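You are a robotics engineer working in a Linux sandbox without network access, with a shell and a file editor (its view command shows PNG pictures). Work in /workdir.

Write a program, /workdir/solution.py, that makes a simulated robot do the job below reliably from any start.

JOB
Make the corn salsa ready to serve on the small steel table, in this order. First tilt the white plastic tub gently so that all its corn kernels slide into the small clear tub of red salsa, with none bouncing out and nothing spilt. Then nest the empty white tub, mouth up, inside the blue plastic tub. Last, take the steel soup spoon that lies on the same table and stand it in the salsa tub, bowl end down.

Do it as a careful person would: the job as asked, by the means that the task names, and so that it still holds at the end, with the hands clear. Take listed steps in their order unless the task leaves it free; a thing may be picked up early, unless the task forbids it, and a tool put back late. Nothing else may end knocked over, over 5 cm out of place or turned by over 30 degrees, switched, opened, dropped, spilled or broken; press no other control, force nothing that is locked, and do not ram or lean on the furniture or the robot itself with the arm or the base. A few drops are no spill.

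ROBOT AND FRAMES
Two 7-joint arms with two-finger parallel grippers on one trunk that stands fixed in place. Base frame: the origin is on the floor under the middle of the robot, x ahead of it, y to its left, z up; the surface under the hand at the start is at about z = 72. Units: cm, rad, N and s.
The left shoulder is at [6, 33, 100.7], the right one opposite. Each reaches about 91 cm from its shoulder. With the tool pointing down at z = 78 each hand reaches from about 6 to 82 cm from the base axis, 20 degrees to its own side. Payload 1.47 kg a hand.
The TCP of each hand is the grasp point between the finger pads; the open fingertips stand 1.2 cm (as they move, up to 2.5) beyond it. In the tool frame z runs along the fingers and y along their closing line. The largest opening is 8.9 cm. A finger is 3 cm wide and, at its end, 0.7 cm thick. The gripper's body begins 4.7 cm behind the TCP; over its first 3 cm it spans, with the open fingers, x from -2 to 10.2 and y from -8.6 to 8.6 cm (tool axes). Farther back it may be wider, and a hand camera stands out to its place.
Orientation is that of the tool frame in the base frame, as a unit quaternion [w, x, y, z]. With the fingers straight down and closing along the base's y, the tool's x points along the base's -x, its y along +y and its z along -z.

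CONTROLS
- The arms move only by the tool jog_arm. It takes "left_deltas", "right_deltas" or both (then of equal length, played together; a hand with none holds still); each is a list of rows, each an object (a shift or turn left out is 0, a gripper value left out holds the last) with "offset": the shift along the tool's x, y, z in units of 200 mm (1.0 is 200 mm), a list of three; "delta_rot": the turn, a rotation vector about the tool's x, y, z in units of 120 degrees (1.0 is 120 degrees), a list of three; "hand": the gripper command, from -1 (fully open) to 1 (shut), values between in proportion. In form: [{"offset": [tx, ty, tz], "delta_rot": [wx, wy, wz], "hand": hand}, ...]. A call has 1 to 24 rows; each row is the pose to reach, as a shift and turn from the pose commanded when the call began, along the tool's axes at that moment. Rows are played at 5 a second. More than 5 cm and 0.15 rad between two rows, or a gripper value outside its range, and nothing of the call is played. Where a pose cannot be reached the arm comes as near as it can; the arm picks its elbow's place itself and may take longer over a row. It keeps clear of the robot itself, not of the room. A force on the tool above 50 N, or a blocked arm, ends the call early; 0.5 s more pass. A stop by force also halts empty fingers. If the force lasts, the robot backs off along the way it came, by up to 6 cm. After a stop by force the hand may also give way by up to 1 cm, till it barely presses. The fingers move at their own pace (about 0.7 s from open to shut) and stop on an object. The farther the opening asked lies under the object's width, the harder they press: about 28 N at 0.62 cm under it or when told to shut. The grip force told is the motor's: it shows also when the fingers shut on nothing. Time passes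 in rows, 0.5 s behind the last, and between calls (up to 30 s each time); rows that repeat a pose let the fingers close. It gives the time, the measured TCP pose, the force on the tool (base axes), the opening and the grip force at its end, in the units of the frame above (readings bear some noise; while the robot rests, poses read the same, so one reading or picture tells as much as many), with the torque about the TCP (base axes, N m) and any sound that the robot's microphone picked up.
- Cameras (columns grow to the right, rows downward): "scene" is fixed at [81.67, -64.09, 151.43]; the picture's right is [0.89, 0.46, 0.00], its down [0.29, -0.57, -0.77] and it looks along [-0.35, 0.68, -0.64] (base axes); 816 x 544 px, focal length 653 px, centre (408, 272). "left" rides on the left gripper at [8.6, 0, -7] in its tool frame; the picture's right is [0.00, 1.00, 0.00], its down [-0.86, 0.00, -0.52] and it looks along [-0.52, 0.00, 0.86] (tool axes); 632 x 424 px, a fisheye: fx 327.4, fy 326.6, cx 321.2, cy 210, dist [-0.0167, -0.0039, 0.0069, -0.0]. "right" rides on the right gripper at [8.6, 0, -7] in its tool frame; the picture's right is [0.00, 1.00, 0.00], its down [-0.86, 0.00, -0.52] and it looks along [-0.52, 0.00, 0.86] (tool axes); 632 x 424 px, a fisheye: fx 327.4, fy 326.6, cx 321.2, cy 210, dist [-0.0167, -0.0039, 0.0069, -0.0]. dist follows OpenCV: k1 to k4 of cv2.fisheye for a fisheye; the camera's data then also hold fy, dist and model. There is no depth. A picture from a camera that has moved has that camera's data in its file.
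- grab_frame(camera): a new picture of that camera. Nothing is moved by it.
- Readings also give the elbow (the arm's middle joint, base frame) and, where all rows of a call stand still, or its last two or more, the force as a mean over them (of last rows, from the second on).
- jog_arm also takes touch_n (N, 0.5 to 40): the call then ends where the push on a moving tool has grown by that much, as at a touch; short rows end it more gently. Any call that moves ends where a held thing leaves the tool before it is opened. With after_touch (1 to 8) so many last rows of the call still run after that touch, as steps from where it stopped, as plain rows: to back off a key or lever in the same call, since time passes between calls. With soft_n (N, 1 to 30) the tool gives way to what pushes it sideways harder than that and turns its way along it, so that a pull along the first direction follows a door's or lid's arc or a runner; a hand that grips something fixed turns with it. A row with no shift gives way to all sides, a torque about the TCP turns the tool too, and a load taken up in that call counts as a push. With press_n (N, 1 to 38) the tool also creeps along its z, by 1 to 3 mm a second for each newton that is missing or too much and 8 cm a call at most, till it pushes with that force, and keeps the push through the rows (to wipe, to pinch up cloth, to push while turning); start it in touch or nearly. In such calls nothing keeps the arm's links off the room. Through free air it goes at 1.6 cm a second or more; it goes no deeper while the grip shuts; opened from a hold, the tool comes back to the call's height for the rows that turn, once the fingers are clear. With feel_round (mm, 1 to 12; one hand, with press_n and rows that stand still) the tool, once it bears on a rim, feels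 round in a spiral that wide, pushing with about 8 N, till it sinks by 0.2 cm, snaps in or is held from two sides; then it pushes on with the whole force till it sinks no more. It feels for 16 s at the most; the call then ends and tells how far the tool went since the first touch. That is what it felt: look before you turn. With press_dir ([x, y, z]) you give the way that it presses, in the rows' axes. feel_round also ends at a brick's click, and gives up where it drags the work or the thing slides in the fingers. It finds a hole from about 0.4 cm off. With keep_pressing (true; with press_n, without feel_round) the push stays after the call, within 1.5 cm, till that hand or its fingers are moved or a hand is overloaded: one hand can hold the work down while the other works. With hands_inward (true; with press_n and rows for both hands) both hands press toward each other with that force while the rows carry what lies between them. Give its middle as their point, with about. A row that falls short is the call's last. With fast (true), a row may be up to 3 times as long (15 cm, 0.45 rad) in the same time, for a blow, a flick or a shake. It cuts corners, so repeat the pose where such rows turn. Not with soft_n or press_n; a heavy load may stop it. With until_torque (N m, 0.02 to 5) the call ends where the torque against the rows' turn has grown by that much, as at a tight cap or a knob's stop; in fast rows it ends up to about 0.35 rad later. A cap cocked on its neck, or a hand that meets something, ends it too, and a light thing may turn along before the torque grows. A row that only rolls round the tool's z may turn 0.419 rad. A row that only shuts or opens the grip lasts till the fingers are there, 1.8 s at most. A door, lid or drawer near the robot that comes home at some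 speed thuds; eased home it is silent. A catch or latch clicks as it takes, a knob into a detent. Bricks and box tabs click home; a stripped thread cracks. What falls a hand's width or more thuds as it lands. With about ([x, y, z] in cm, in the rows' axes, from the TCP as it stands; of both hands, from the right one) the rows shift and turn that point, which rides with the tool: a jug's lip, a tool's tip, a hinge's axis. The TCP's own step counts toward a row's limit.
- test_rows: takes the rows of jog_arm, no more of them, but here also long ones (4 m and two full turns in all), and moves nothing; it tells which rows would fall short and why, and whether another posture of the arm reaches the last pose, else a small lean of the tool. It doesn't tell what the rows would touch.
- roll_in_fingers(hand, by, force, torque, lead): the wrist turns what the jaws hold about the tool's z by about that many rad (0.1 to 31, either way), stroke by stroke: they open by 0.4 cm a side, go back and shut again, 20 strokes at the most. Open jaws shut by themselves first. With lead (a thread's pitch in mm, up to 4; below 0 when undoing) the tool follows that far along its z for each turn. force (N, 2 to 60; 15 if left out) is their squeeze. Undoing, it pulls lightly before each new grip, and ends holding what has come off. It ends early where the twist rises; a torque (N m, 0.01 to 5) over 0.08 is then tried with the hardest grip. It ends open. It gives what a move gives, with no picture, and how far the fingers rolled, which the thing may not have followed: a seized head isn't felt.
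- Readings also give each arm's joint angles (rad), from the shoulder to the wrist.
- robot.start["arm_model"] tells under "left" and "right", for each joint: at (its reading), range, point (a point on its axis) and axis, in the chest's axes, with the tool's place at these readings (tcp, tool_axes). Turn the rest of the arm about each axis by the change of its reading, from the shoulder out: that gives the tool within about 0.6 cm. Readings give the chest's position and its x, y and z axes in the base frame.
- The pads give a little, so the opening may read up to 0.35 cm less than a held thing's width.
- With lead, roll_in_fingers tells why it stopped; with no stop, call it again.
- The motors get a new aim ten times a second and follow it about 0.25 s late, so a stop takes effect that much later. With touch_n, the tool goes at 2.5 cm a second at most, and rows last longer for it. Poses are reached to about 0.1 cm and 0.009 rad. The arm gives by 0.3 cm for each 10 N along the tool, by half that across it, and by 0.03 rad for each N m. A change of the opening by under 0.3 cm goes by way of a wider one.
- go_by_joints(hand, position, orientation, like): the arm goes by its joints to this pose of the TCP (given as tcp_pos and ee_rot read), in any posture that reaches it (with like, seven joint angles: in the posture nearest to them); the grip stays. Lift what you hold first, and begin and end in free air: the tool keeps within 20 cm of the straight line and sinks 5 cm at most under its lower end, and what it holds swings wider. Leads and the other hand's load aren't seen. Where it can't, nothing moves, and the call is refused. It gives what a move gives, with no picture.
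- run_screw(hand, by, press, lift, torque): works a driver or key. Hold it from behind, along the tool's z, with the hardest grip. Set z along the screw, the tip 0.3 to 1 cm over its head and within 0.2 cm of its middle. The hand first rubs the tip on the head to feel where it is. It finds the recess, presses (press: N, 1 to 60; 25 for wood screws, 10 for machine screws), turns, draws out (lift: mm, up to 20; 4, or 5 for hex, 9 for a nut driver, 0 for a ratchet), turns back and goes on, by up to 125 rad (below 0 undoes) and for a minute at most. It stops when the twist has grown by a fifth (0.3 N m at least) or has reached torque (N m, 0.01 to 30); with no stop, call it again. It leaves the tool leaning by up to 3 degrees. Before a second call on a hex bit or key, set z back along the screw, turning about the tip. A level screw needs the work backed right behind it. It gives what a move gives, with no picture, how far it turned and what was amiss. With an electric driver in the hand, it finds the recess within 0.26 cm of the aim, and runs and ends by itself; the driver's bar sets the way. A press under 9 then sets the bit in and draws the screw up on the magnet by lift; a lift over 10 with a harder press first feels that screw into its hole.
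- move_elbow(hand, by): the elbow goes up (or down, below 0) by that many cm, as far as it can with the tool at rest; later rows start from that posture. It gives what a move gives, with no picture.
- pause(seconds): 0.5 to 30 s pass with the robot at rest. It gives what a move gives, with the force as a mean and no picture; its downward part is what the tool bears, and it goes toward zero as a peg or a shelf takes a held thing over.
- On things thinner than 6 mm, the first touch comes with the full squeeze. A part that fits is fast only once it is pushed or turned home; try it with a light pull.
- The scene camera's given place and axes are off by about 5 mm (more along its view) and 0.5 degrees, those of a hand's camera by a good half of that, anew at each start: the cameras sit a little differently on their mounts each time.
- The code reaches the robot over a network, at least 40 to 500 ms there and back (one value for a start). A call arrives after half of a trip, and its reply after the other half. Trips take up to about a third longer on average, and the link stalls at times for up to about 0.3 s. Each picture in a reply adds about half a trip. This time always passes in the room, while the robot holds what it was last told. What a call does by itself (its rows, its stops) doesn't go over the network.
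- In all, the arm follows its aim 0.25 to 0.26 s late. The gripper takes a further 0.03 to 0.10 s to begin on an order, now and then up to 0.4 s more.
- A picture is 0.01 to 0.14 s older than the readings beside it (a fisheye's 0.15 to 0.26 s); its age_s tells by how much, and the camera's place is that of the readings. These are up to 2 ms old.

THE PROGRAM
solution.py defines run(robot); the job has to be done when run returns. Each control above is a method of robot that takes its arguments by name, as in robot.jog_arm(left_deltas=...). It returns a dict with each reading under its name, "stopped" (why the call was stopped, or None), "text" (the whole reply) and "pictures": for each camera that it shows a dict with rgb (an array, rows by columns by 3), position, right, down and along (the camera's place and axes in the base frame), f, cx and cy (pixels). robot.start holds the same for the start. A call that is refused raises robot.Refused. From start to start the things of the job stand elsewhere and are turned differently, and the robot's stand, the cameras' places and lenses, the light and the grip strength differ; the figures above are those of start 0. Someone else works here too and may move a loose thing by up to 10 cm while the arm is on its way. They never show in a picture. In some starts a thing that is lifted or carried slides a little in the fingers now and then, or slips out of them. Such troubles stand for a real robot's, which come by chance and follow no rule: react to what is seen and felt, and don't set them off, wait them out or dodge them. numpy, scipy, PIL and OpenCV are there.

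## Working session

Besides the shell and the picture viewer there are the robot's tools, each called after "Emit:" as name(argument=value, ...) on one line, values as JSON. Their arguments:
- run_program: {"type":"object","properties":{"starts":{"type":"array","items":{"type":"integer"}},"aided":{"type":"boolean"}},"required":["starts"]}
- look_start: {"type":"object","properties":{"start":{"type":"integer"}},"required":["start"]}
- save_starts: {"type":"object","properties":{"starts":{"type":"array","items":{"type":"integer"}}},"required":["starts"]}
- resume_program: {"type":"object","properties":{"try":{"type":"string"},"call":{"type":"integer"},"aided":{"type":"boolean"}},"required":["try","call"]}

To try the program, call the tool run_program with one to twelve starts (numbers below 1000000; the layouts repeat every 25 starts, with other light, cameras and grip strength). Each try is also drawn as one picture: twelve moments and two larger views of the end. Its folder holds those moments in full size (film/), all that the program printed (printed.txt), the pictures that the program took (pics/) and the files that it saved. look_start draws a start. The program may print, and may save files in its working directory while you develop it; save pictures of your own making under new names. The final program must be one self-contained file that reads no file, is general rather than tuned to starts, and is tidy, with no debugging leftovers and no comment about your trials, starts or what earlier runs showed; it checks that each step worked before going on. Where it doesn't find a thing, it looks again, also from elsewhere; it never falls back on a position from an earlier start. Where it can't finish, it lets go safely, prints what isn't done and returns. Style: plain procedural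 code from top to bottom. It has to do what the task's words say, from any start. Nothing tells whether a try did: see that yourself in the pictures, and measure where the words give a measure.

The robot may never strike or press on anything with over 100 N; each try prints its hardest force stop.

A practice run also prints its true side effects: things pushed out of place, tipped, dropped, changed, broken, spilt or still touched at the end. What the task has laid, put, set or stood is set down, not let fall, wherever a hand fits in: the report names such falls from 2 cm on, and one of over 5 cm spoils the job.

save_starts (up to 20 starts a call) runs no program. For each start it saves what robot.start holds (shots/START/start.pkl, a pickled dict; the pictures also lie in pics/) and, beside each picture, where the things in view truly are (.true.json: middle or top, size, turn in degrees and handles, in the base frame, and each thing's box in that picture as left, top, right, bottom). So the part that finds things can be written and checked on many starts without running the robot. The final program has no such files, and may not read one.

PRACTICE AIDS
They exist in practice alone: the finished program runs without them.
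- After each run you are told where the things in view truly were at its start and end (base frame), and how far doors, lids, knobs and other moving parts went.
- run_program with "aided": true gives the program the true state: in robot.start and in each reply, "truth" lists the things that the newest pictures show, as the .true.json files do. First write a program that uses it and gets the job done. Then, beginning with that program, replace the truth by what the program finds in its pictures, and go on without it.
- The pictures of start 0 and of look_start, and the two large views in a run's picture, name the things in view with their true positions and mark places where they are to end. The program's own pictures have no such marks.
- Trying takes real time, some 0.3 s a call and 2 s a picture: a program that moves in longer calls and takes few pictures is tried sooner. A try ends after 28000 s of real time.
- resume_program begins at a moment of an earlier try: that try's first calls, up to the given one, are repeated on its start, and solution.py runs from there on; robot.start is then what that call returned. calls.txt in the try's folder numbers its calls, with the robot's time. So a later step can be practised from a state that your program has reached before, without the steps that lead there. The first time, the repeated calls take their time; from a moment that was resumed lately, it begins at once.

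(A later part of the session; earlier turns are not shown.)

View /tmp/h.png

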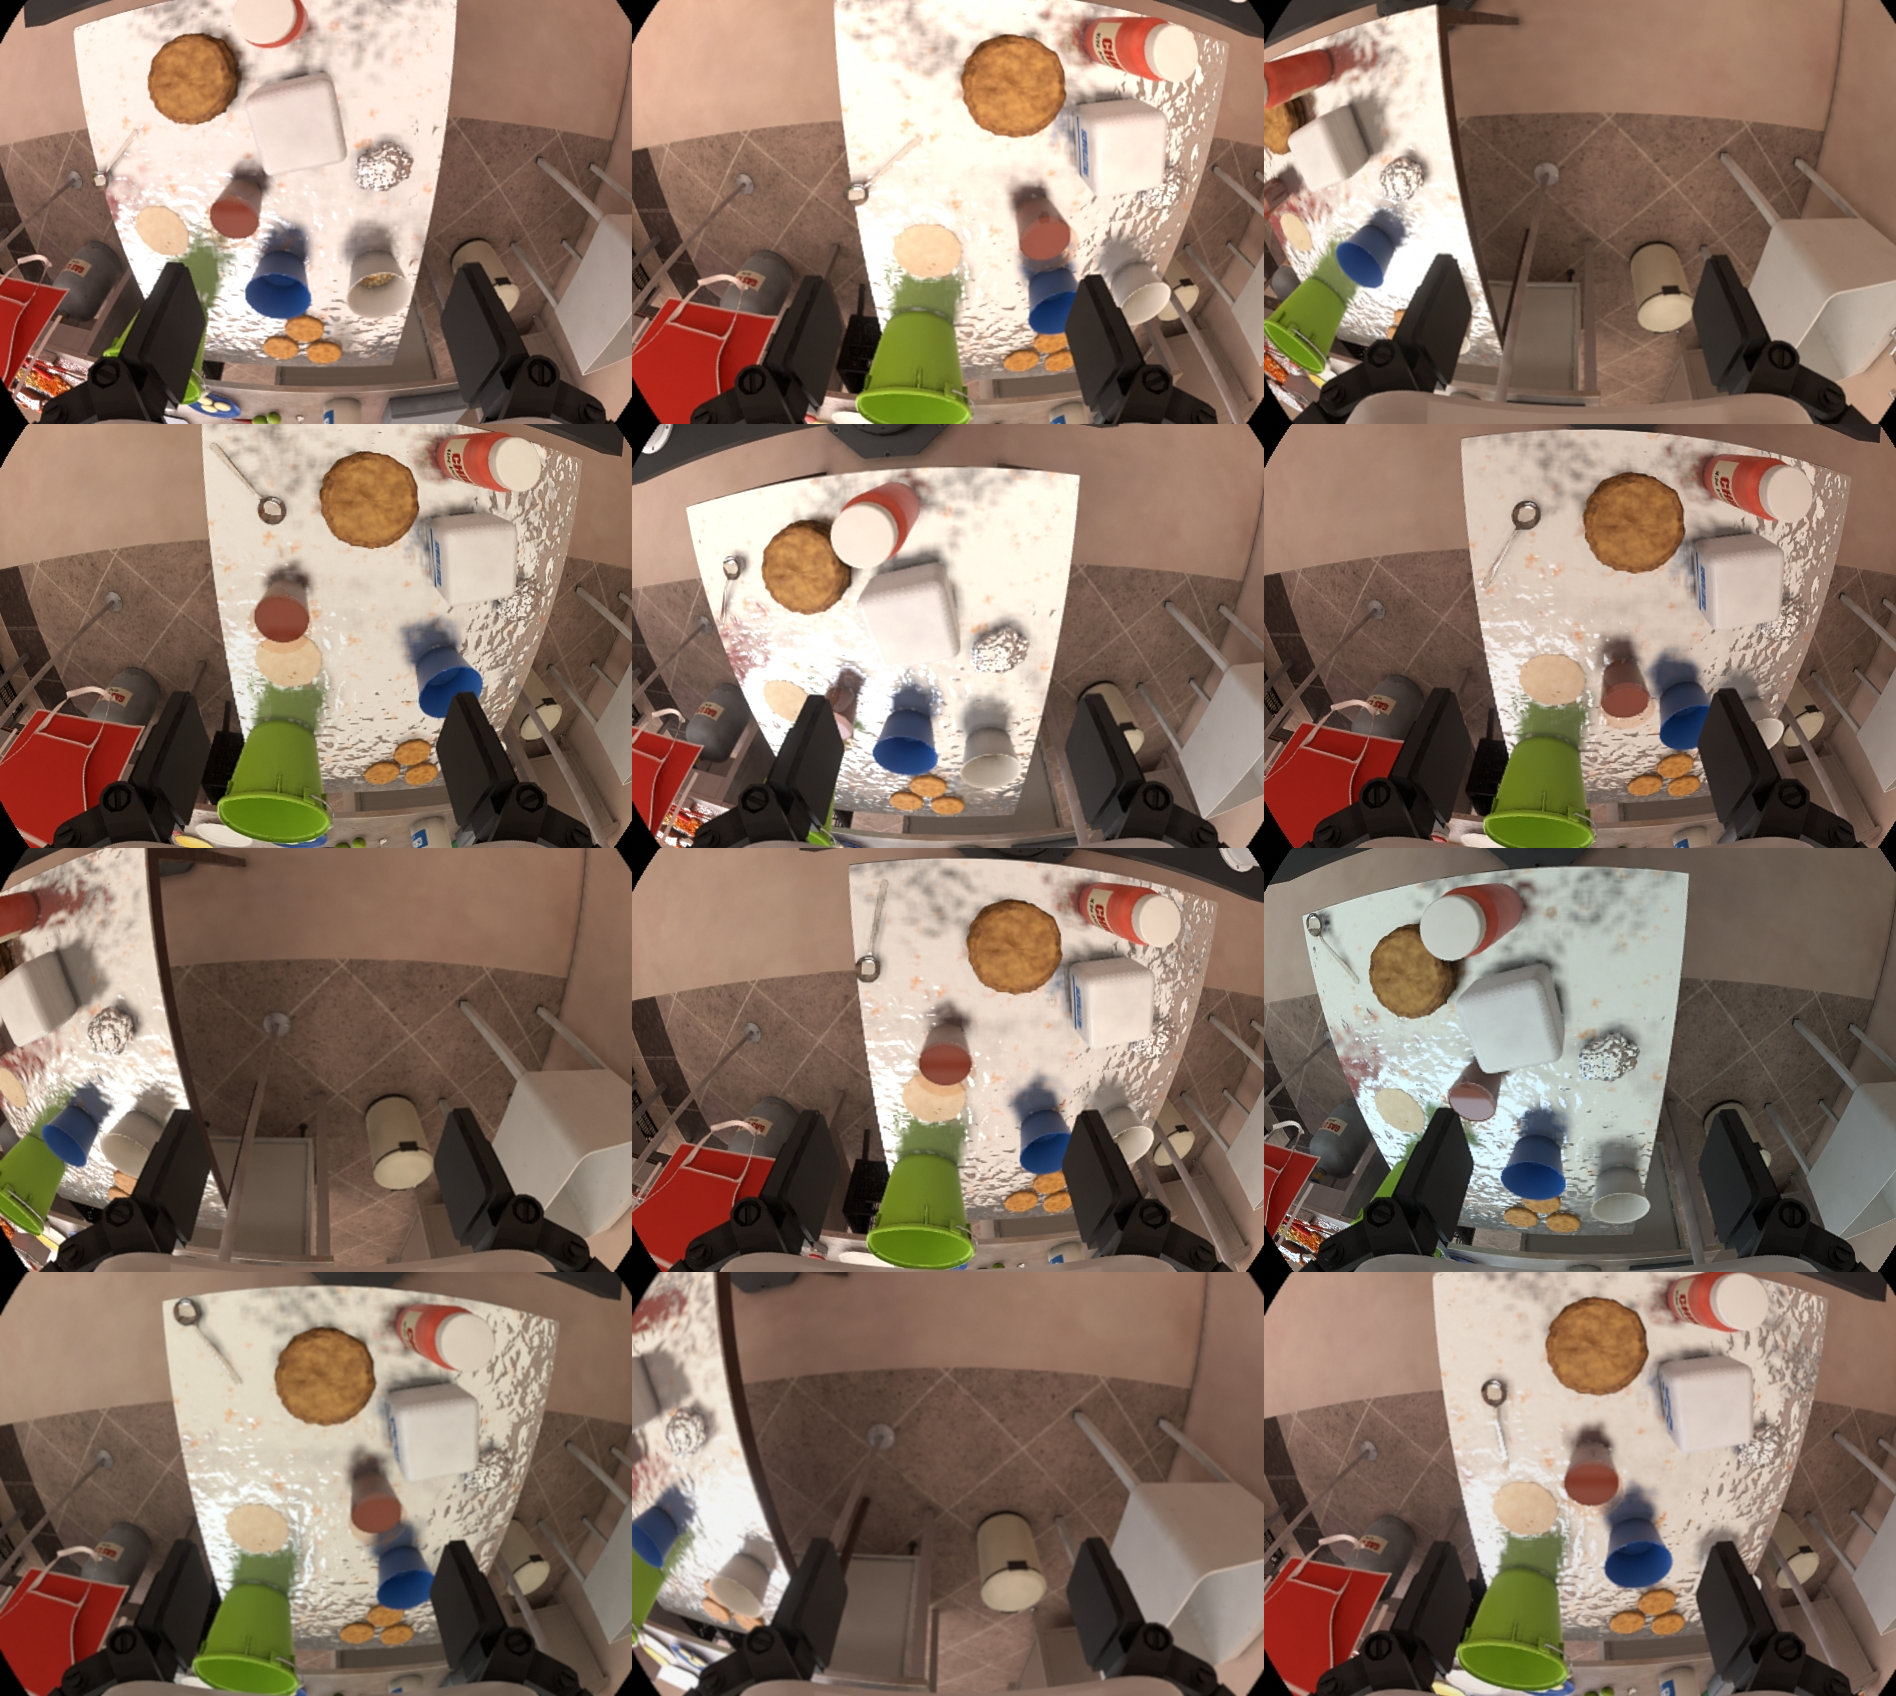

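```bash
cd /workdir; mkdir -p dev; cat > dev/geo.py <<'E'
import numpy as np, pickle, json, cv2
def load(i): return pickle.load(open(f'/workdir/shots/{i}/start.pkl','rb'))
def truth(i):
    th={}
    for c in ['scene','left','right']:
        for t in json.load(open(f'/workdir/shots/{i}/pics/000_{c}.true.json'))['things']:
            th[(t['name'],tuple(t['centre']))]=t
    return list(th.values())
def proj(p,P):
    P=np.asarray(P,float); d=P-p['position']
    x,y,z=d@p['right'],d@p['down'],d@p['along']
    if p.get('model')=='fisheye':
        r=np.hypot(x,y); th=np.arctan2(r,z); k=p['dist']
        td=th*(1+k[0]*th**2+k[1]*th**4+k[2]*th**6+k[3]*th**8); s=td/np.maximum(r,1e-9)
        return np.stack([p['cx']+p['f']*x*s,p['cy']+p['fy']*y*s],-1)
    return np.stack([p['cx']+p['f']*x/z,p['cy']+p['f']*y/z],-1)
def ray(p,uv):
    uv=np.asarray(uv,float)
    a=(uv[...,0]-p['cx'])/p['f']; b=(uv[...,1]-p['cy'])/p.get('fy',p['f'])
    if p.get('model')=='fisheye':
        td=np.hypot(a,b); th=td.copy(); k=p['dist']
        for _ in range(8): th=td/(1+k[0]*th**2+k[1]*th**4+k[2]*th**6+k[3]*th**8)
        s=np.sin(th)/np.maximum(td,1e-9); a,b,c=a*s,b*s,np.cos(th)
    else: c=np.ones_like(a)
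    d=a[...,None]*p['right']+b[...,None]*p['down']+c[...,None]*p['along']
    return d/np.linalg.norm(d,axis=-1,keepdims=True)
def onz(p,uv,z):
    d=ray(p,uv); return p['position']+d*((z-p['position'][2])/d[...,2])[...,None]
def loadpic(path):
    from PIL import Image
    p=json.load(open(path.replace('.png','.json')))
    for k in ['position','right','down','along','dist']:
        if k in p: p[k]=np.array(p[k])
    p['rgb']=np.array(Image.open(path).convert('RGB')); return p
E
cd dev; python3 - <<'E'
from geo import *
off={0:(31,8),1:(26,8),2:(26,8),3:(31,13),4:(26,8),5:(26,3),6:(26,8),7:(31,3),8:(26,8),9:(26,3),10:(26,3),11:(26,8)}
def plane(i,a,b):
    p=load(i)['pictures']['scene']; n=np.cross(ray(p,a),ray(p,b)); n/=np.linalg.norm(n)
    c=p['position']-np.array([off[i][0]-26,off[i][1]-8,0]); return n,n@c
pl=[plane(5,(5,422),(810,122)),plane(7,(70,530),(790,85)),plane(4,(112,20),(112,400)),plane(9,(5,95),(270,205)),plane(3,(40,20),(160,400)),plane(1,(610,10),(810,150))]
A=np.array([n for n,_ in pl]); b=np.array([d for _,d in pl]); print(A.round(3))
s=np.linalg.lstsq(A[:,[0,2]],b,rcond=None); print('rail x,z',s[0],A[:,[0,2]]@s[0]-b)
pl=[plane(9,(298,260),(325,520)),plane(2,(668,10),(610,205)),plane(8,(692,10),(637,200)),plane(1,(480,10),(476,170)),plane(7,(805,110),(690,360))]
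A=np.array([n for n,_ in pl]); b=np.array([d for _,d in pl]); print(A.round(3))
s=np.linalg.lstsq(A[:,[0,1]],b,rcond=None); print('pole x,y',s[0],A[:,[0,1]]@s[0]-b)
p=load(1)['pictures']['scene']
for uv in [(195,245),(600,165),(800,390)]: print(onz(p,uv,72))
p=load(4)['pictures']['scene']
for uv in [(651,420),(490,162)]: print(onz(p,uv,72))
p=load(1)['pictures']['scene']; q=load(4)['pictures']['scene']
for z in [92,96,100]: print(z,onz(p,(682,295),z),onz(q,(155,182),z),onz(p,(604,290),z))
# top-down mosaics
ims=[]
for i in [1,4]:
    p=load(i)['pictures']['scene']
    X,Y=np.meshgrid(np.arange(130,10,-.15),np.arange(55,-50,-.15),indexing='ij')
    uv=proj(p,np.stack([X,Y,0*X+72],-1)).astype('f')
    ims.append(cv2.remap(p['rgb'],uv[...,0],uv[...,1],cv2.INTER_LINEAR))
cv2.imwrite('/tmp/a.png',np.hstack(ims)[...,::-1])
E
```

```text
[[ 0.779 -0.052 -0.625]
 [ 0.844 -0.008 -0.536]
 [ 0.929  0.004  0.369]
 [ 0.67  -0.002 -0.742]
 [ 0.991  0.002  0.134]
 [-0.571 -0.057 -0.819]]
rail x,z [ 84.99523722 130.91651839] [ 1.86865305 -0.43907655 -0.33755698 -0.73841959 -0.70392951 -0.73590335]
[[ 0.712 -0.702  0.013]
 [-0.984  0.173  0.043]
 [-0.986  0.162 -0.046]
 [-0.92   0.389 -0.043]
 [-0.949 -0.315 -0.011]]
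pole x,y [87.21333408 41.77973948] [ 1.27725004 -4.41154596  3.06399868  2.74187573 -0.3094191 ]
[21.40951899 35.47188839 72.        ]
[114.9176453   33.89656034  72.        ]
[115.84941718 -34.883147    72.        ]
[20.71175944 35.56737405 72.        ]
[ 21.33343424 -33.88593519  72.        ]
92 [ 93.63040866 -23.90959273  92.        ] [ 93.39222292 -27.01970006  92.        ] [ 82.55794685 -19.09141884  92.        ]
96 [ 90.48743063 -26.9284442   96.        ] [ 92.20430112 -22.15321811  96.        ] [ 79.93954359 -22.33853863  96.        ]
100 [ 87.34445261 -29.94729566 100.        ] [ 91.01637932 -17.28673616 100.        ] [ 77.32114033 -25.58565843 100.        ]
```

View /tmp/a.png

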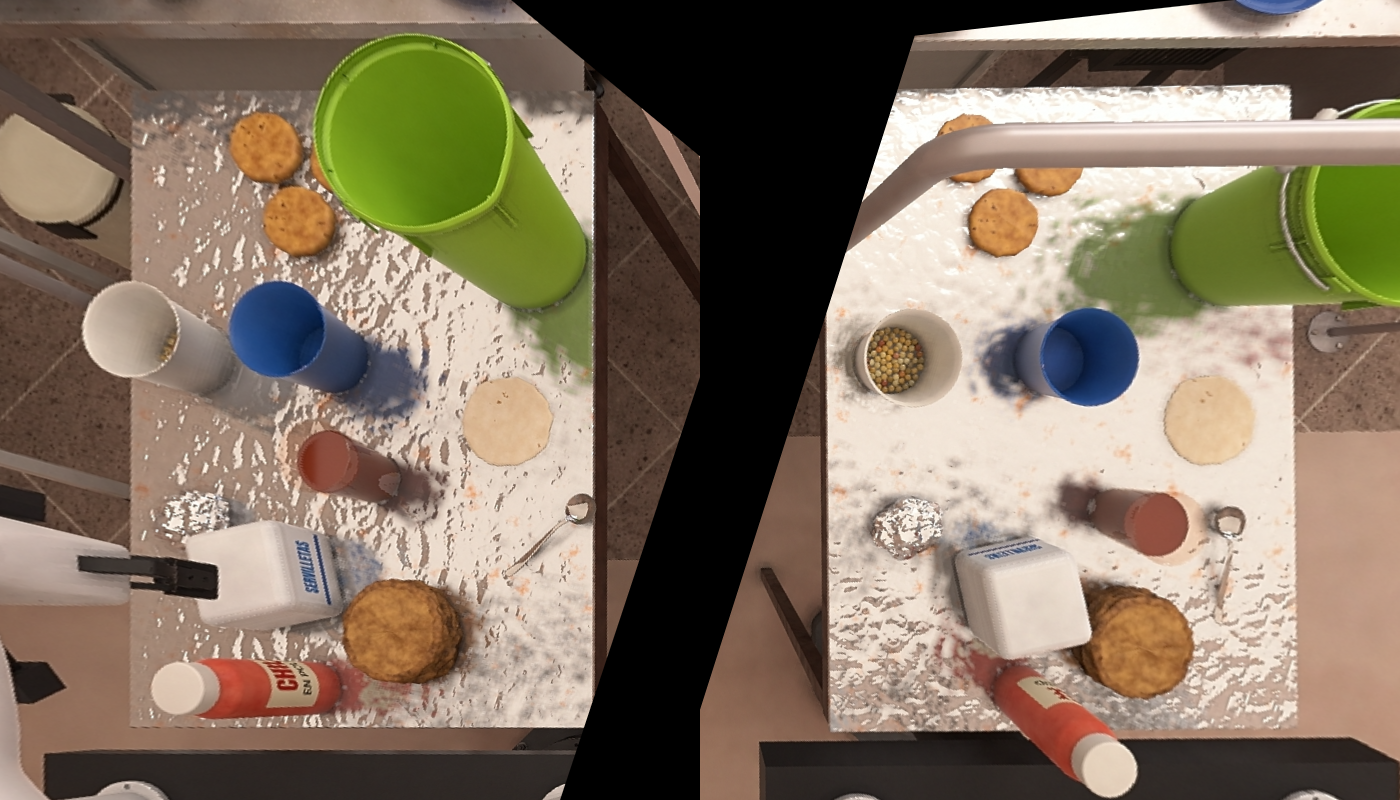

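```bash
cd /workdir; cat > dev/base.py <<'E'
import numpy as np, cv2, time
from scipy.spatial.transform import Rotation as Rot
ST={}
def note(r):
    ST.update({k:v for k,v in r.items() if k!='pictures'}); return r
def pose(hand):
    w,x,y,z=ST[hand+'_ee_rot']; T=np.eye(4); T[:3,:3]=Rot.from_quat([x,y,z,w]).as_matrix(); T[:3,3]=ST[hand+'_tcp_pos']; return T
def frame(p,R):
    T=np.eye(4); T[:3,:3]=R; T[:3,3]=p; return T
def rot(axis,deg):
    a=np.array(axis,float); return Rot.from_rotvec(a/np.linalg.norm(a)*np.radians(deg)).as_matrix()
DOWN=np.diag([-1.,1,-1]); X,Y,Z=np.eye(3)
def between(A,B,step=4.,turn=.13):
    rv=Rot.from_matrix(A[:3,:3].T@B[:3,:3]).as_rotvec()
    n=max(1,int(np.ceil(max(np.linalg.norm(B[:3,3]-A[:3,3])/step,np.linalg.norm(rv)/turn))))
    return [frame(A[:3,3]+(B[:3,3]-A[:3,3])*s,A[:3,:3]@Rot.from_rotvec(rv*s).as_matrix()) for s in np.arange(1,n+1)/n]
def rows(hand,path,grip=None):
    Ti=np.linalg.inv(pose(hand)); out=[]
    for T in path:
        D=Ti@T; r={'offset':(D[:3,3]/20).tolist(),'delta_rot':(Rot.from_matrix(D[:3,:3]).as_rotvec()/np.radians(120)).tolist()}
        if grip is not None: r['hand']=grip
        out.append(r)
    return out
def play(robot,hand,path,grip=None,**kw):
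    for i in range(0,len(path),24):
        r=note(robot.jog_arm(**{hand+'_deltas':rows(hand,path[i:i+24],grip)},**kw))
        if r['stopped']: print('STOP',r['stopped']); break
    e=np.linalg.inv(path[-1])@pose(hand)
    print(hand,'t',ST['clock'],'pos',ST[hand+'_tcp_pos'],'err',np.linalg.norm(e[:3,3]).round(2),np.linalg.norm(Rot.from_matrix(e[:3,:3]).as_rotvec()).round(3),'F',ST[hand+'_force'],'T',ST[hand+'_ft_torque'],'w',ST[hand+'_grip_width'],ST[hand+'_grip_force'],'q',ST[hand+'_joint angles'],list(r.get('pictures',{})), [l for l in r['text'].split('\n') if 'sound' in l.lower()])
    return r
def go(robot,hand,*goals,grip=None,step=4.,turn=.13,**kw):
    path=[pose(hand)]
    for G in goals: path+=between(path[-1],G,step,turn)
    return play(robot,hand,path[1:],grip,**kw)
def hold(robot,hand,grip,n=4):
    r=note(robot.jog_arm(**{hand+'_deltas':[{'hand':grip}]*n})); print('grip',ST[hand+'_grip_width'],ST[hand+'_grip_force'],ST[hand+'_force'],ST[hand+'_ft_torque']); return r
def up(T,dz): T=T.copy(); T[2,3]+=dz; return T
def things(r,name): return [t for t in r['truth'] if t['name']==name]
E
cat > dev/e1.py <<'E'
def run(robot):
    note(robot.start)
    tr=robot.start['truth']; print(type(tr), str(tr)[:600])
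    W=np.array([72.2,29,81]); S=np.array([57.7,-10.3,82.2]); B=np.array([70.4,4.8,81])
    r=go(robot,'left',frame([68,29,96],DOWN)); print(r['text']); print(r.keys())
    r=robot.grab_frame(camera='left'); print(r['text']); print(r.keys())
    r=go(robot,'right',frame([54,-11,96],DOWN))
    robot.grab_frame(camera='right')
    r=go(robot,'right',frame([33,-26,92],DOWN@rot(Y,25)))
    robot.grab_frame(camera='right')
    r=go(robot,'right',frame([42,-25,92],DOWN@rot(Y,0)), frame([46,-25,82],rot(Z,45)@DOWN@rot(Y,-45)))
    robot.grab_frame(camera='right')
    G=frame(W+[-6.3,0,-0.5],rot(Y,-10)@rot(Z,90)@DOWN)
    for k in (90,-90):
        G=frame(W+[-6.3,0,-0.5],rot(Y,-10)@rot(Z,k)@DOWN)
        t=time.time(); r=robot.test_rows(left_deltas=rows('left',[up(G,8),G,up(G,8),frame([100,30,80],DOWN)])); print(r, time.time()-t)
    G=frame(W+[-6.3,0,-0.5],rot(Y,-10)@rot(Z,90)@DOWN)
    go(robot,'left',up(G,8),grip=0.0)
    robot.grab_frame(camera='left')
    go(robot,'left',G,step=2)
    robot.grab_frame(camera='left')
    print(robot.pause(seconds=1)['text'])
    hold(robot,'left',1)
    r=robot.grab_frame(camera='left'); print(r.get('truth'))
    go(robot,'left',up(G,6),step=1.5)
    print(robot.pause(seconds=1)['text'])
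    r=robot.grab_frame(camera='left'); print(r.get('truth'))
    r=robot.grab_frame(camera='scene'); print(r.get('truth'))
E
cat dev/base.py dev/e1.py > solution.py
```

```text
(no output)
```

Emit:
run_program(starts=[0], aided=true)

```text
start 0: the program ran to its end; ended at 28 s after 21 calls; force stops 0; side effects: spare tub is still touched; picture: runs/002_start0/film.png
truly, at the start (base frame, cm): plastic tub middle [72.2, 29.0, 76.5], turned -90.0 degrees; salsa tub middle [57.7, -10.3, 77.1], turned 175.0 degrees; plastic tub middle [70.4, 4.8, 76.5], turned 15.0 degrees; soup spoon middle [31.7, -25.5, 72.9], turned 152.0 degrees; sealed chilli powder jar middle [31.0, 8.0, 81.5], turned 90.0 degrees; sealed napkin pack middle [47.0, 10.5, 77.0], turned 102.0 degrees; tostada middle [39.4, -7.1, 76.5], turned 30.0 degrees; tostada middle [39.8, -7.0, 75.8], turned -20.0 degrees; tostada middle [39.3, -6.6, 75.1], turned -70.0 degrees; tostada middle [39.8, -7.0, 74.4], turned -120.0 degrees
truly, at the end (base frame, cm): plastic tub middle [71.9, 29.0, 82.7], turned -90.0 degrees; salsa tub middle [57.7, -10.3, 77.1], turned 175.0 degrees; plastic tub middle [70.4, 4.8, 76.5], turned 15.0 degrees; soup spoon middle [31.7, -25.5, 72.9], turned 152.0 degrees; foil ball middle [56.0, 25.0, 74.3], turned 120.0 degrees; tostada middle [39.8, -7.0, 75.8], turned -20.0 degrees; tostada middle [39.4, -7.1, 76.5], turned 30.0 degrees; tostada middle [39.8, -7.0, 74.4], turned -120.0 degrees; tostada middle [39.2, -7.1, 73.7], turned -170.0 degrees; tostada middle [39.3, -6.6, 75.1], turned -70.0 degrees; tostada middle [39.9, -6.8, 73.0], turned 140.0 degrees; tostada middle [39.1, -6.9, 72.3], turned 90.0 degrees; tortilla middle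 [71.3, -20.7, 72.2]; sealed napkin pack middle [47.0, 10.5, 77.0], turned 102.0 degrees; sealed chilli powder jar middle [31.0, 8.0, 81.5], turned 90.0 degrees; gordita middle [100.9, 10.0, 72.7], turned 170.0 degrees
': [72.0, 82.0]}, {'name': 'sealed chilli powder jar', 'centre': [31.0, 8.0, 81.5], 'size': [8.0, 8.0, 19.0], 'yaw': 90.0, 'tilt': 0, 'foot_top_z': [72.0, 91.0]}, {'name': 'gordita', 'centre': [100.9, 10.0, 72.7], 'size': [10.5, 10.3, 1.5], 'yaw': 170.0, 'tilt': 0, 'foot_top_z': [72.0, 73.5]}]
[{'name': 'plastic tub', 'centre': [71.9, 29.0, 82.7], 'size': [13.4, 13.1, 9.0], 'yaw': -90.0, 'tilt': 2, 'foot_top_z': [77.9, 87.5]}, {'name': 'salsa tub', 'centre': [57.7, -10.3, 77.1], 'size': [10.0, 9.8, 10.2], 'yaw': 175.0, 'tilt': 0, 'foot_top_z': [72.0, 82.2]}, {'name': 'plastic tub', 'centre': [70.4, 4.8, 76.5], 'size': [13.4, 13.1, 9.0], 'yaw': 15.0, 'tilt': 0, 'foot_top_z': [72.0, 81.0]}, {'name': 'soup spoon', 'centre': [31.7, -25.5, 72.9], 'size': [17.7, 4.5, 1.8], 'yaw': 152.0, 'tilt': 0, 'foot_top_z': [72.0, 73.8], 'handles': [[33.9, -26.7, 72.9]]}, {'name': 'foil ball', 'centre': [56.0, 25.0, 74.3], 'size': [11.0, 8.4, 4.5], 'yaw': 120.0, 'tilt': 0, 'foot_top_z': [72.0, 76.5]}, {'name': 'tostada', 'centre': [39.8, -7.0, 75.8], 'size': [14.9, 15.0, 0.7], 'yaw': -20.0, 'tilt': 0, 'foot_top_z': [75.5, 76.2]}, {'name': 'tostada', 'centre': [39.4, -7.1, 76.5], 'size': [14.9, 15.0, 0.7], 'yaw': 30.0, 'tilt': 0, 'foot_top_z': [76.1, 76.9]}, {'name': 'tostada', 'centre': [39.8, -7.0, 74.4], 'size': [15.2, 15.0, 0.7], 'yaw': -120.0, 'tilt': 0, 'foot_top_z': [74.1, 74.8]}, {'name': 'tostada', 'centre': [39.2, -7.1, 73.7], 'size': [15.2, 14.9, 0.7], 'yaw': -170.0, 'tilt': 0, 'foot_top_z': [73.4, 74.1]}, {'name': 'tostada', 'centre': [39.3, -6.6, 75.1], 'size': [14.9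, 15.1, 0.7], 'yaw': -70.0, 'tilt': 0, 'foot_top_z': [74.8, 75.5]}, {'name': 'tostada', 'centre': [39.9, -6.8, 73.0], 'size': [15.2, 15.1, 0.7], 'yaw': 140.0, 'tilt': 0, 'foot_top_z': [72.7, 73.4]}, {'name': 'tostada', 'centre': [39.1, -6.9, 72.3], 'size': [14.7, 14.9, 0.7], 'yaw': 90.0, 'tilt': 0, 'foot_top_z': [72.0, 72.7]}, {'name': 'tortilla', 'centre': [71.3, -20.7, 72.2], 'corners': [[66.2, -16.2, 72.1], [67.6, -26.6, 72.1], [76.5, -24.9, 72.1], [76.7, -16.4, 72.2]], 'top_z': 72.3}, {'name': 'sealed napkin pack', 'centre': [47.0, 10.5, 77.0], 'size': [13.0, 13.0, 10.0], 'yaw': 102.0, 'tilt': 0, 'foot_top_z': [72.0, 82.0]}, {'name': 'sealed chilli powder jar', 'centre': [31.0, 8.0, 81.5], 'size': [8.0, 8.0, 19.0], 'yaw': 90.0, 'tilt': 0, 'foot_top_z': [72.0, 91.0]}, {'name': 'gordita', 'centre': [100.9, 10.0, 72.7], 'size': [10.5, 10.3, 1.5], 'yaw': 170.0, 'tilt': 0, 'foot_top_z': [72.0, 73.5]}]
```

```bash
cd /workdir; cut -c1-700 runs/002_start0/printed.txt | grep -v "^right_\|^chest\|^left_e"; ls runs/002_start0 runs/002_start0/pics; cat runs/002_start0/calls.txt | cut -c1-150
```

```text
<class 'list'> [{'name': 'plastic tub', 'centre': [72.2, 29.0, 76.5], 'size': [13.4, 13.1, 9.0], 'yaw': -90.0, 'tilt': 0, 'foot_top_z': [72.0, 81.0]}, {'name': 'salsa tub', 'centre': [57.7, -10.3, 77.1], 'size': [10.0, 9.8, 10.2], 'yaw': 175.0, 'tilt': 0, 'foot_top_z': [72.0, 82.2]}, {'name': 'plastic tub', 'centre': [70.4, 4.8, 76.5], 'size': [13.4, 13.1, 9.0], 'yaw': 15.0, 'tilt': 0, 'foot_top_z': [72.0, 81.0]}, {'name': 'soup spoon', 'centre': [31.7, -25.5, 72.9], 'size': [17.7, 4.5, 1.8], 'yaw': 152.0, 'tilt': 0, 'foot_top_z': [72.0, 73.8], 'handles': [[33.9, -26.7, 72.9]]}, {'name': 'sealed chilli powde
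left t 3.5 pos [68.08, 28.81, 96.0] err 0.21 0.0 F [-0.6, -0.5, -0.7] T [0.03, 0.02, -0.01] w 8.89 0.0 q [0.031, 0.541, 0.051, 1.323, -0.026, 1.278, -3.06] [] []
clock: 3.5
left_tcp_pos: [68.08, 28.81, 96.0]
left_force: [-0.6, -0.5, -0.7]
left_ft_torque: [0.03, 0.02, -0.01]
left_grip_width: 8.89
left_grip_force: 0.0
left_joint angles: [0.031, 0.541, 0.051, 1.323, -0.026, 1.278, -3.06]
left joints allow a turn about the tool's z of: [0.0, -6.283]
dict_keys(['stopped', 'text', 'clock', 'left_tcp_pos', 'left_ee_rot', 'left_force', 'left_ft_torque', 'left_grip_width', 'left_grip_force', 'left_joint angles', 'left_elbow', 'right_tcp_pos', 'right_ee_rot', 'right_force', 'right_ft_torque', 'right_grip_width', 'right_grip_force', 'right_joint angles', 'right_elbow', "left joints allow a turn about the tool's z of", 'chest position', 'chest axes', 'truth', 'pictures'])
taken
dict_keys(['stopped', 'text', 'taken', 'truth', 'pictures'])
right t 6.2 pos [54.12, -10.85, 95.77] err 0.3 0.003 F [0.7, 0.3, 0.2] T [-0.03, -0.02, -0.03] w 8.89 0.0 q [0.665, 0.215, -0.257, 1.81, 0.059, 1.126, -2.752] [] []
right t 8.8 pos [32.73, -26.07, 92.04] err 0.28 0.004 F [0.7, -0.5, -0.1] T [0.0, 0.02, 0.02] w 8.89 0.1 q [0.59, -0.26, -0.382, 2.407, 0.005, 1.398, -2.901] [] []
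right t 12.7 pos [46.19, -25.05, 82.21] err 0.29 0.006 F [0.5, -0.5, 0.0] T [0.02, 0.0, 0.03] w 8.89 0.0 q [2.173, -0.37, -2.534, 2.704, -1.26, -0.55, -3.056] [] []
{'stopped': None, 'text': 'left hand would fall short: row 4 (row 4: the arm is stretched; short by 20.2 cm and 0.89 rad; no clear posture reaches the last pose from here)', 'left hand would fall short': 'row 4 (row 4: the arm is stretched; short by 20.2 cm and 0.89 rad; no clear posture reaches the last pose from here)', 'truth': [{'name': 'plastic tub', 'centre': [72.2, 29.0, 76.5], 'size': [13.4, 13.1, 9.0], 'yaw': -90.0, 'tilt': 0, 'foot_top_z': [72.0, 81.0]}, {'name': 'salsa tub', 'centre': [57.7, -10.3, 77.1], 'size': [10.0, 9.8, 10.2], 'yaw': 175.0, 'tilt': 0, 'foot_top_z': [72.0, 82.2]}, {'name': 'plastic tub', 'centre': [70.4, 4.8, 76.5], 'size': [13.4, 13.1, 9.0], 'yaw': 15.0, 'til
{'stopped': None, 'text': 'left hand would fall short: row 1, 2, 3, 4 (row 1: joint 7 at its end (1 is at the shoulder); short by 4.7 cm and 0.942 rad; no clear posture reaches the last pose from here)', 'left hand would fall short': 'row 1, 2, 3, 4 (row 1: joint 7 at its end (1 is at the shoulder); short by 4.7 cm and 0.942 rad; no clear posture reaches the last pose from here)', 'truth': [{'name': 'plastic tub', 'centre': [72.2, 29.0, 76.5], 'size': [13.4, 13.1, 9.0], 'yaw': -90.0, 'tilt': 0, 'foot_top_z': [72.0, 81.0]}, {'name': 'salsa tub', 'centre': [57.7, -10.3, 77.1], 'size': [10.0, 9.8, 10.2], 'yaw': 175.0, 'tilt': 0, 'foot_top_z': [72.0, 82.2]}, {'name': 'plastic tub', 'centre': [70
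left t 17.7 pos [65.82, 29.22, 88.48] err 0.23 0.003 F [-0.5, -0.2, -0.4] T [-0.02, 0.01, 0.0] w 4.45 0.1 q [0.22, 0.398, -0.171, 1.82, 0.077, 0.754, -1.553] [] []
left t 19.6 pos [65.81, 28.99, 80.34] err 0.18 0.001 F [-0.1, 0.0, 0.0] T [-0.04, -0.01, 0.03] w 4.45 0.1 q [0.227, 0.536, -0.169, 1.869, 0.131, 0.572, -1.587] [] []
clock: 21.7
left_tcp_pos: [65.8, 29.04, 80.28]
left_force: [0.0, -0.2, 0.8]
left_mean force: [-0.02, 0.08, -0.01]
left_ft_torque: [-0.04, -0.03, 0.02]
left_grip_width: 4.45
left_grip_force: 0.0
left_joint angles: [0.227, 0.538, -0.169, 1.868, 0.131, 0.572, -1.588]
grip 0.53 26.5 [0.4, -0.3, 0.6] [0.04, -0.18, 0.02]
[{'name': 'plastic tub', 'centre': [72.0, 29.0, 76.5], 'size': [13.4, 13.1, 9.0], 'yaw': -90.0, 'tilt': 0, 'foot_top_z': [72.0, 81.0]}, {'name': 'salsa tub', 'centre': [57.7, -10.3, 77.1], 'size': [10.0, 9.8, 10.2], 'yaw': 175.0, 'tilt': 0, 'foot_top_z': [72.0, 82.2]}, {'name': 'plastic tub', 'centre': [70.4, 4.8, 76.5], 'size': [13.4, 13.1, 9.0], 'yaw': 15.0, 'tilt': 0, 'foot_top_z': [72.0, 81.0]}, {'name': 'soup spoon', 'centre': [31.7, -25.5, 72.9], 'size': [17.7, 4.5, 1.8], 'yaw': 152.0, 'tilt': 0, 'foot_top_z': [72.0, 73.8], 'handles': [[33.9, -26.7, 72.9]]}, {'name': 'foil ball', 'centre': [56.0, 25.0, 74.3], 'size': [11.0, 8.4, 4.5], 'yaw': 120.0, 'tilt': 0, 'foot_top_z': [72.0, 76.5]
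left t 25.8 pos [65.94, 29.07, 86.73] err 0.24 0.013 F [-0.2, -0.5, -0.3] T [0.0, 0.06, -0.03] w 0.53 27.1 q [0.227, 0.435, -0.178, 1.815, 0.099, 0.738, -1.567] [] []
clock: 27.6
left_tcp_pos: [65.98, 29.07, 86.74]
left_force: [0.6, 0.0, -0.6]
left_mean force: [-0.13, 0.17, -0.7]
left_ft_torque: [0.0, 0.03, 0.04]
left_grip_width: 0.53
left_grip_force: 26.7
left_joint angles: [0.227, 0.436, -0.178, 1.813, 0.099, 0.738, -1.567]
[{'name': 'plastic tub', 'centre': [71.9, 29.0, 82.7], 'size': [13.4, 13.1, 9.0], 'yaw': -90.0, 'tilt': 2, 'foot_top_z': [77.9, 87.5]}, {'name': 'salsa tub', 'centre': [57.7, -10.3, 77.1], 'size': [10.0, 9.8, 10.2], 'yaw': 175.0, 'tilt': 0, 'foot_top_z': [72.0, 82.2]}, {'name': 'plastic tub', 'centre': [70.4, 4.8, 76.5], 'size': [13.4, 13.1, 9.0], 'yaw': 15.0, 'tilt': 0, 'foot_top_z': [72.0, 81.0]}, {'name': 'soup spoon', 'centre': [31.7, -25.5, 72.9], 'size': [17.7, 4.5, 1.8], 'yaw': 152.0, 'tilt': 0, 'foot_top_z': [72.0, 73.8], 'handles': [[33.9, -26.7, 72.9]]}, {'name': 'foil ball', 'centre': [56.0, 25.0, 74.3], 'size': [11.0, 8.4, 4.5], 'yaw': 120.0, 'tilt': 0, 'foot_top_z': [72.0, 76.5]
[{'name': 'plastic tub', 'centre': [71.9, 29.0, 82.7], 'size': [13.4, 13.1, 9.0], 'yaw': -90.0, 'tilt': 2, 'foot_top_z': [77.9, 87.5]}, {'name': 'salsa tub', 'centre': [57.7, -10.3, 77.1], 'size': [10.0, 9.8, 10.2], 'yaw': 175.0, 'tilt': 0, 'foot_top_z': [72.0, 82.2]}, {'name': 'plastic tub', 'centre': [70.4, 4.8, 76.5], 'size': [13.4, 13.1, 9.0], 'yaw': 15.0, 'tilt': 0, 'foot_top_z': [72.0, 81.0]}, {'name': 'soup spoon', 'centre': [31.7, -25.5, 72.9], 'size': [17.7, 4.5, 1.8], 'yaw': 152.0, 'tilt': 0, 'foot_top_z': [72.0, 73.8], 'handles': [[33.9, -26.7, 72.9]]}, {'name': 'foil ball', 'centre': [56.0, 25.0, 74.3], 'size': [11.0, 8.4, 4.5], 'yaw': 120.0, 'tilt':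 0, 'foot_top_z': [72.0, 76.5]
runs/002_start0:
calls.txt
film
film.png
pics
printed.txt
solution.py

runs/002_start0/pics:
000_left.json
000_left.png
000_right.json
000_right.png
000_scene.json
000_scene.png
002_left.json
002_left.png
005_right.json
005_right.png
007_right.json
007_right.png
010_right.json
010_right.png
015_left.json
015_left.png
017_left.json
017_left.png
021_left.json
021_left.png
024_left.json
024_left.png
025_scene.json
025_scene.png
1 3.5 s jog_arm
2 3.7 s grab_frame
3 6.2 s jog_arm
4 6.5 s grab_frame
5 8.8 s jog_arm
6 9.1 s grab_frame
7 12.7 s jog_arm
8 13.0 s grab_frame
9 13.3 s test_rows
10 13.6 s test_rows
11 17.7 s jog_arm
12 17.9 s grab_frame
13 19.6 s jog_arm
14 19.9 s grab_frame
15 21.7 s pause
16 23.7 s jog_arm
17 23.9 s grab_frame
18 25.8 s jog_arm
19 27.6 s pause
20 27.8 s grab_frame
21 28.2 s grab_frame
```

```bash
cd /workdir; cat > dev/mont.py <<'E'
import sys
from PIL import Image, ImageDraw
# mont.py cols width files...
cols=int(sys.argv[1]); w=int(sys.argv[2]); fs=sys.argv[3:]
h=int(w*2/3)
im=Image.new('RGB',(w*cols,h*((len(fs)+cols-1)//cols)))
for j,f in enumerate(fs):
    a=Image.open(f).convert('RGB'); a.thumbnail((w,h)) if a.width>=w else None
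    if a.width<w: s=min(w/a.width,h/a.height); a=a.resize((int(a.width*s),int(a.height*s)),Image.LANCZOS)
    ImageDraw.Draw(a).text((3,3),'/'.join(f.split('/')[-3::2]),fill=(255,255,0))
    im.paste(a,(w*(j%cols),h*(j//cols)))
im.save('/tmp/a.png')
E
python3 dev/mont.py 3 632 runs/002_start0/pics/0{02,05,07,10,15,17,21,24,25}*.png
```

```text
(no output)
```

View /tmp/a.png

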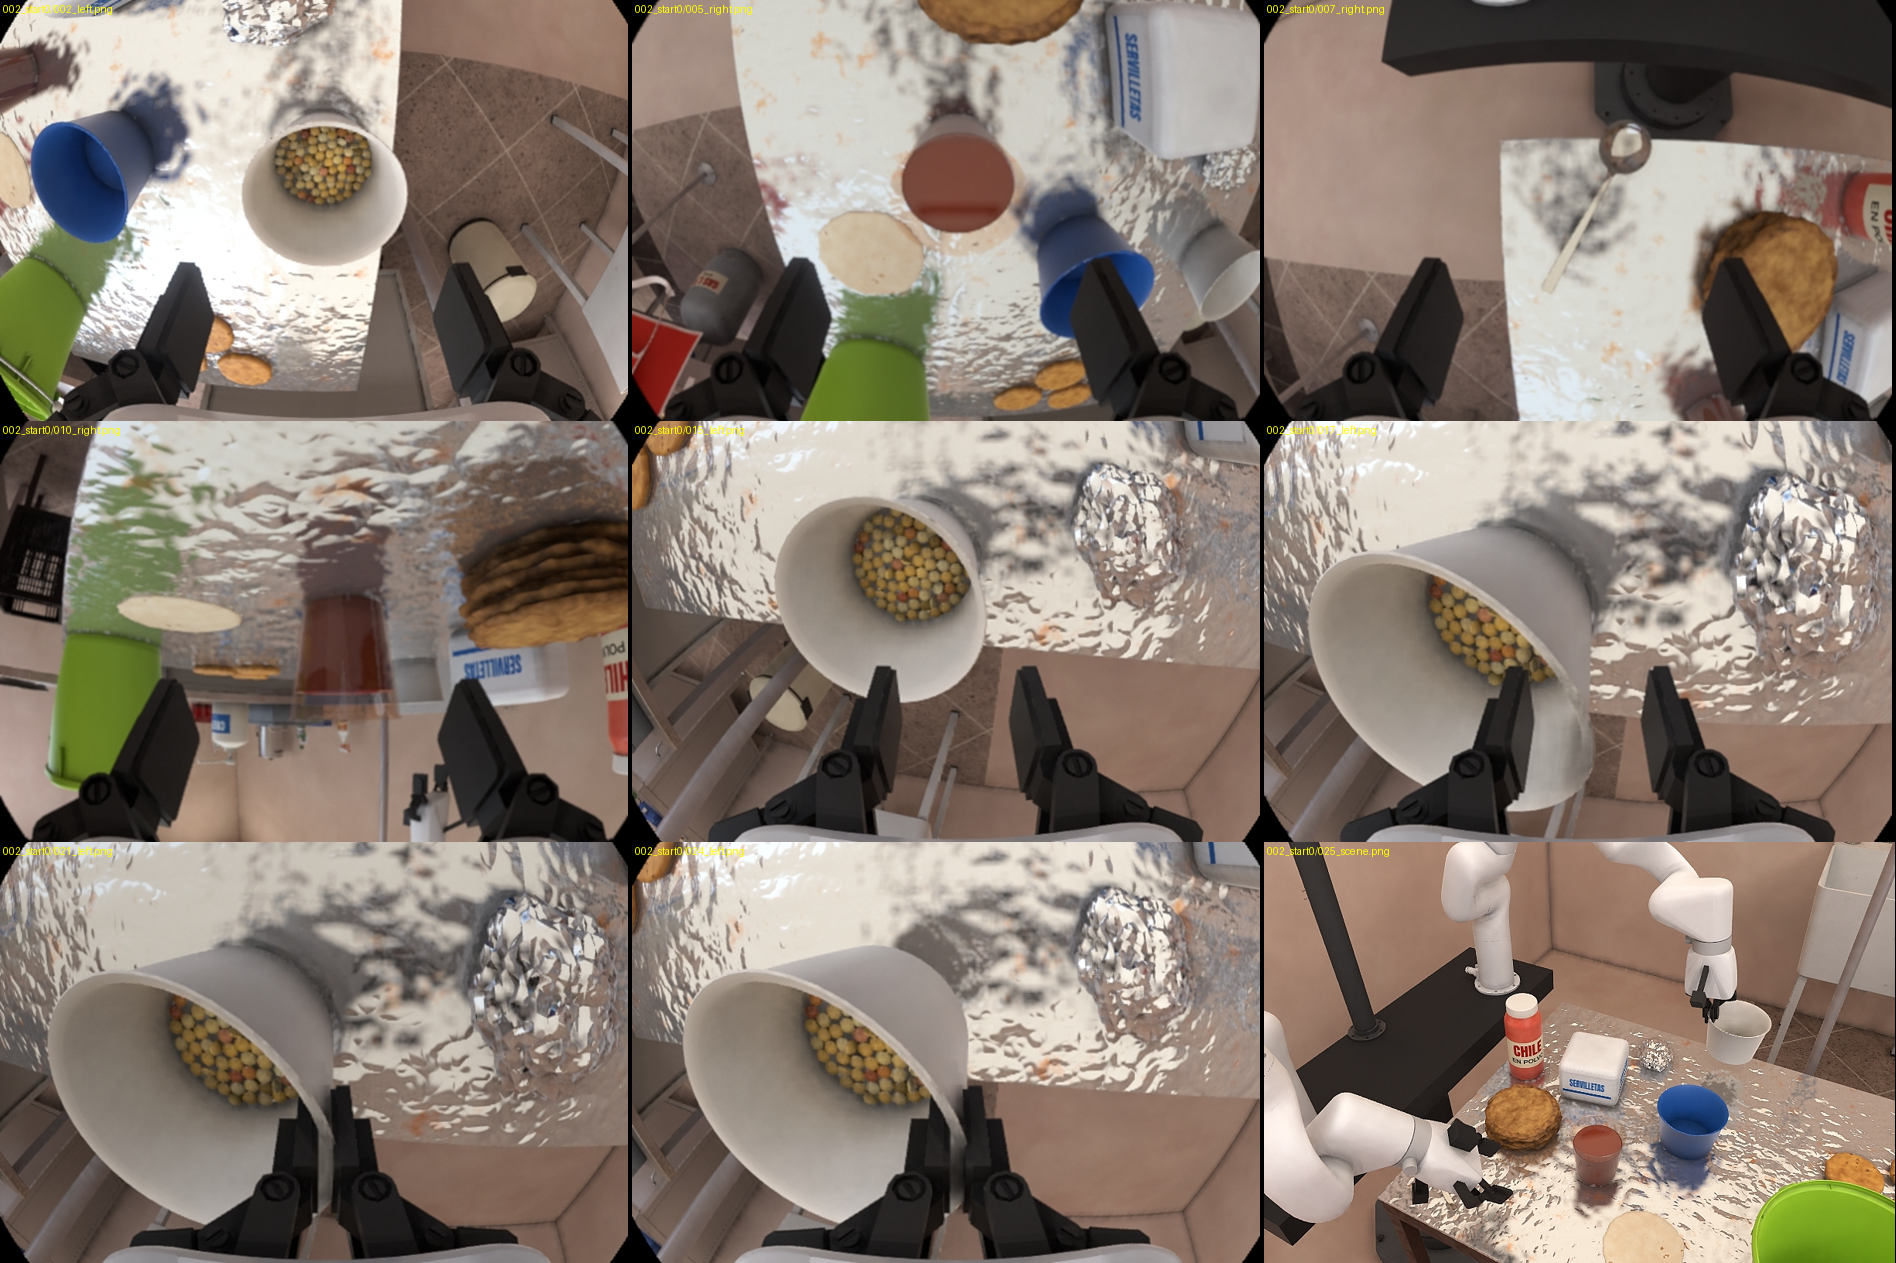

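```bash
cd /workdir/dev; python3 - <<'E'
from geo import *
def draw(p,circ,crop,s=3):
    im=cv2.resize(p['rgb'],None,fx=s,fy=s,interpolation=cv2.INTER_CUBIC)
    a=np.linspace(0,2*np.pi,40,endpoint=False)
    for x,y,z,r in circ:
        for u,v in proj(p,np.stack([x+r*np.cos(a),y+r*np.sin(a),z+0*a],-1)):
            cv2.circle(im,(int((u+.5)*s),int((v+.5)*s)),2,(0,255,0),-1)
    x0,y0=crop; return im[y0*s:(y0+200)*s,x0*s:(x0+210)*s]
R='../runs/002_start0/pics/'
W=[(72.2,29,81,6.6),(72.2,29,72,4.7)];B=[(70.4,4.8,81,6.6),(70.4,4.8,72,4.7)];S=[(57.7,-10.3,82.2,4.95),(57.7,-10.3,72,3.5),(57.7,-10.3,79.5,4.35)]
ims=[draw(loadpic(R+'002_left.png'),W,(220,80)),draw(loadpic(R+'002_left.png'),B,(10,70)),draw(loadpic(R+'005_right.png'),S,(220,80)),draw(loadpic(R+'010_right.png'),S,(240,130)),draw(loadpic(R+'000_scene.png'),W+B,(470,220)),draw(loadpic(R+'007_right.png'),[],(230,105))]
cv2.imwrite('/tmp/a.png',np.vstack([np.hstack(ims[:3]),np.hstack(ims[3:])])[...,::-1])
E
```

```text
(no output)
```

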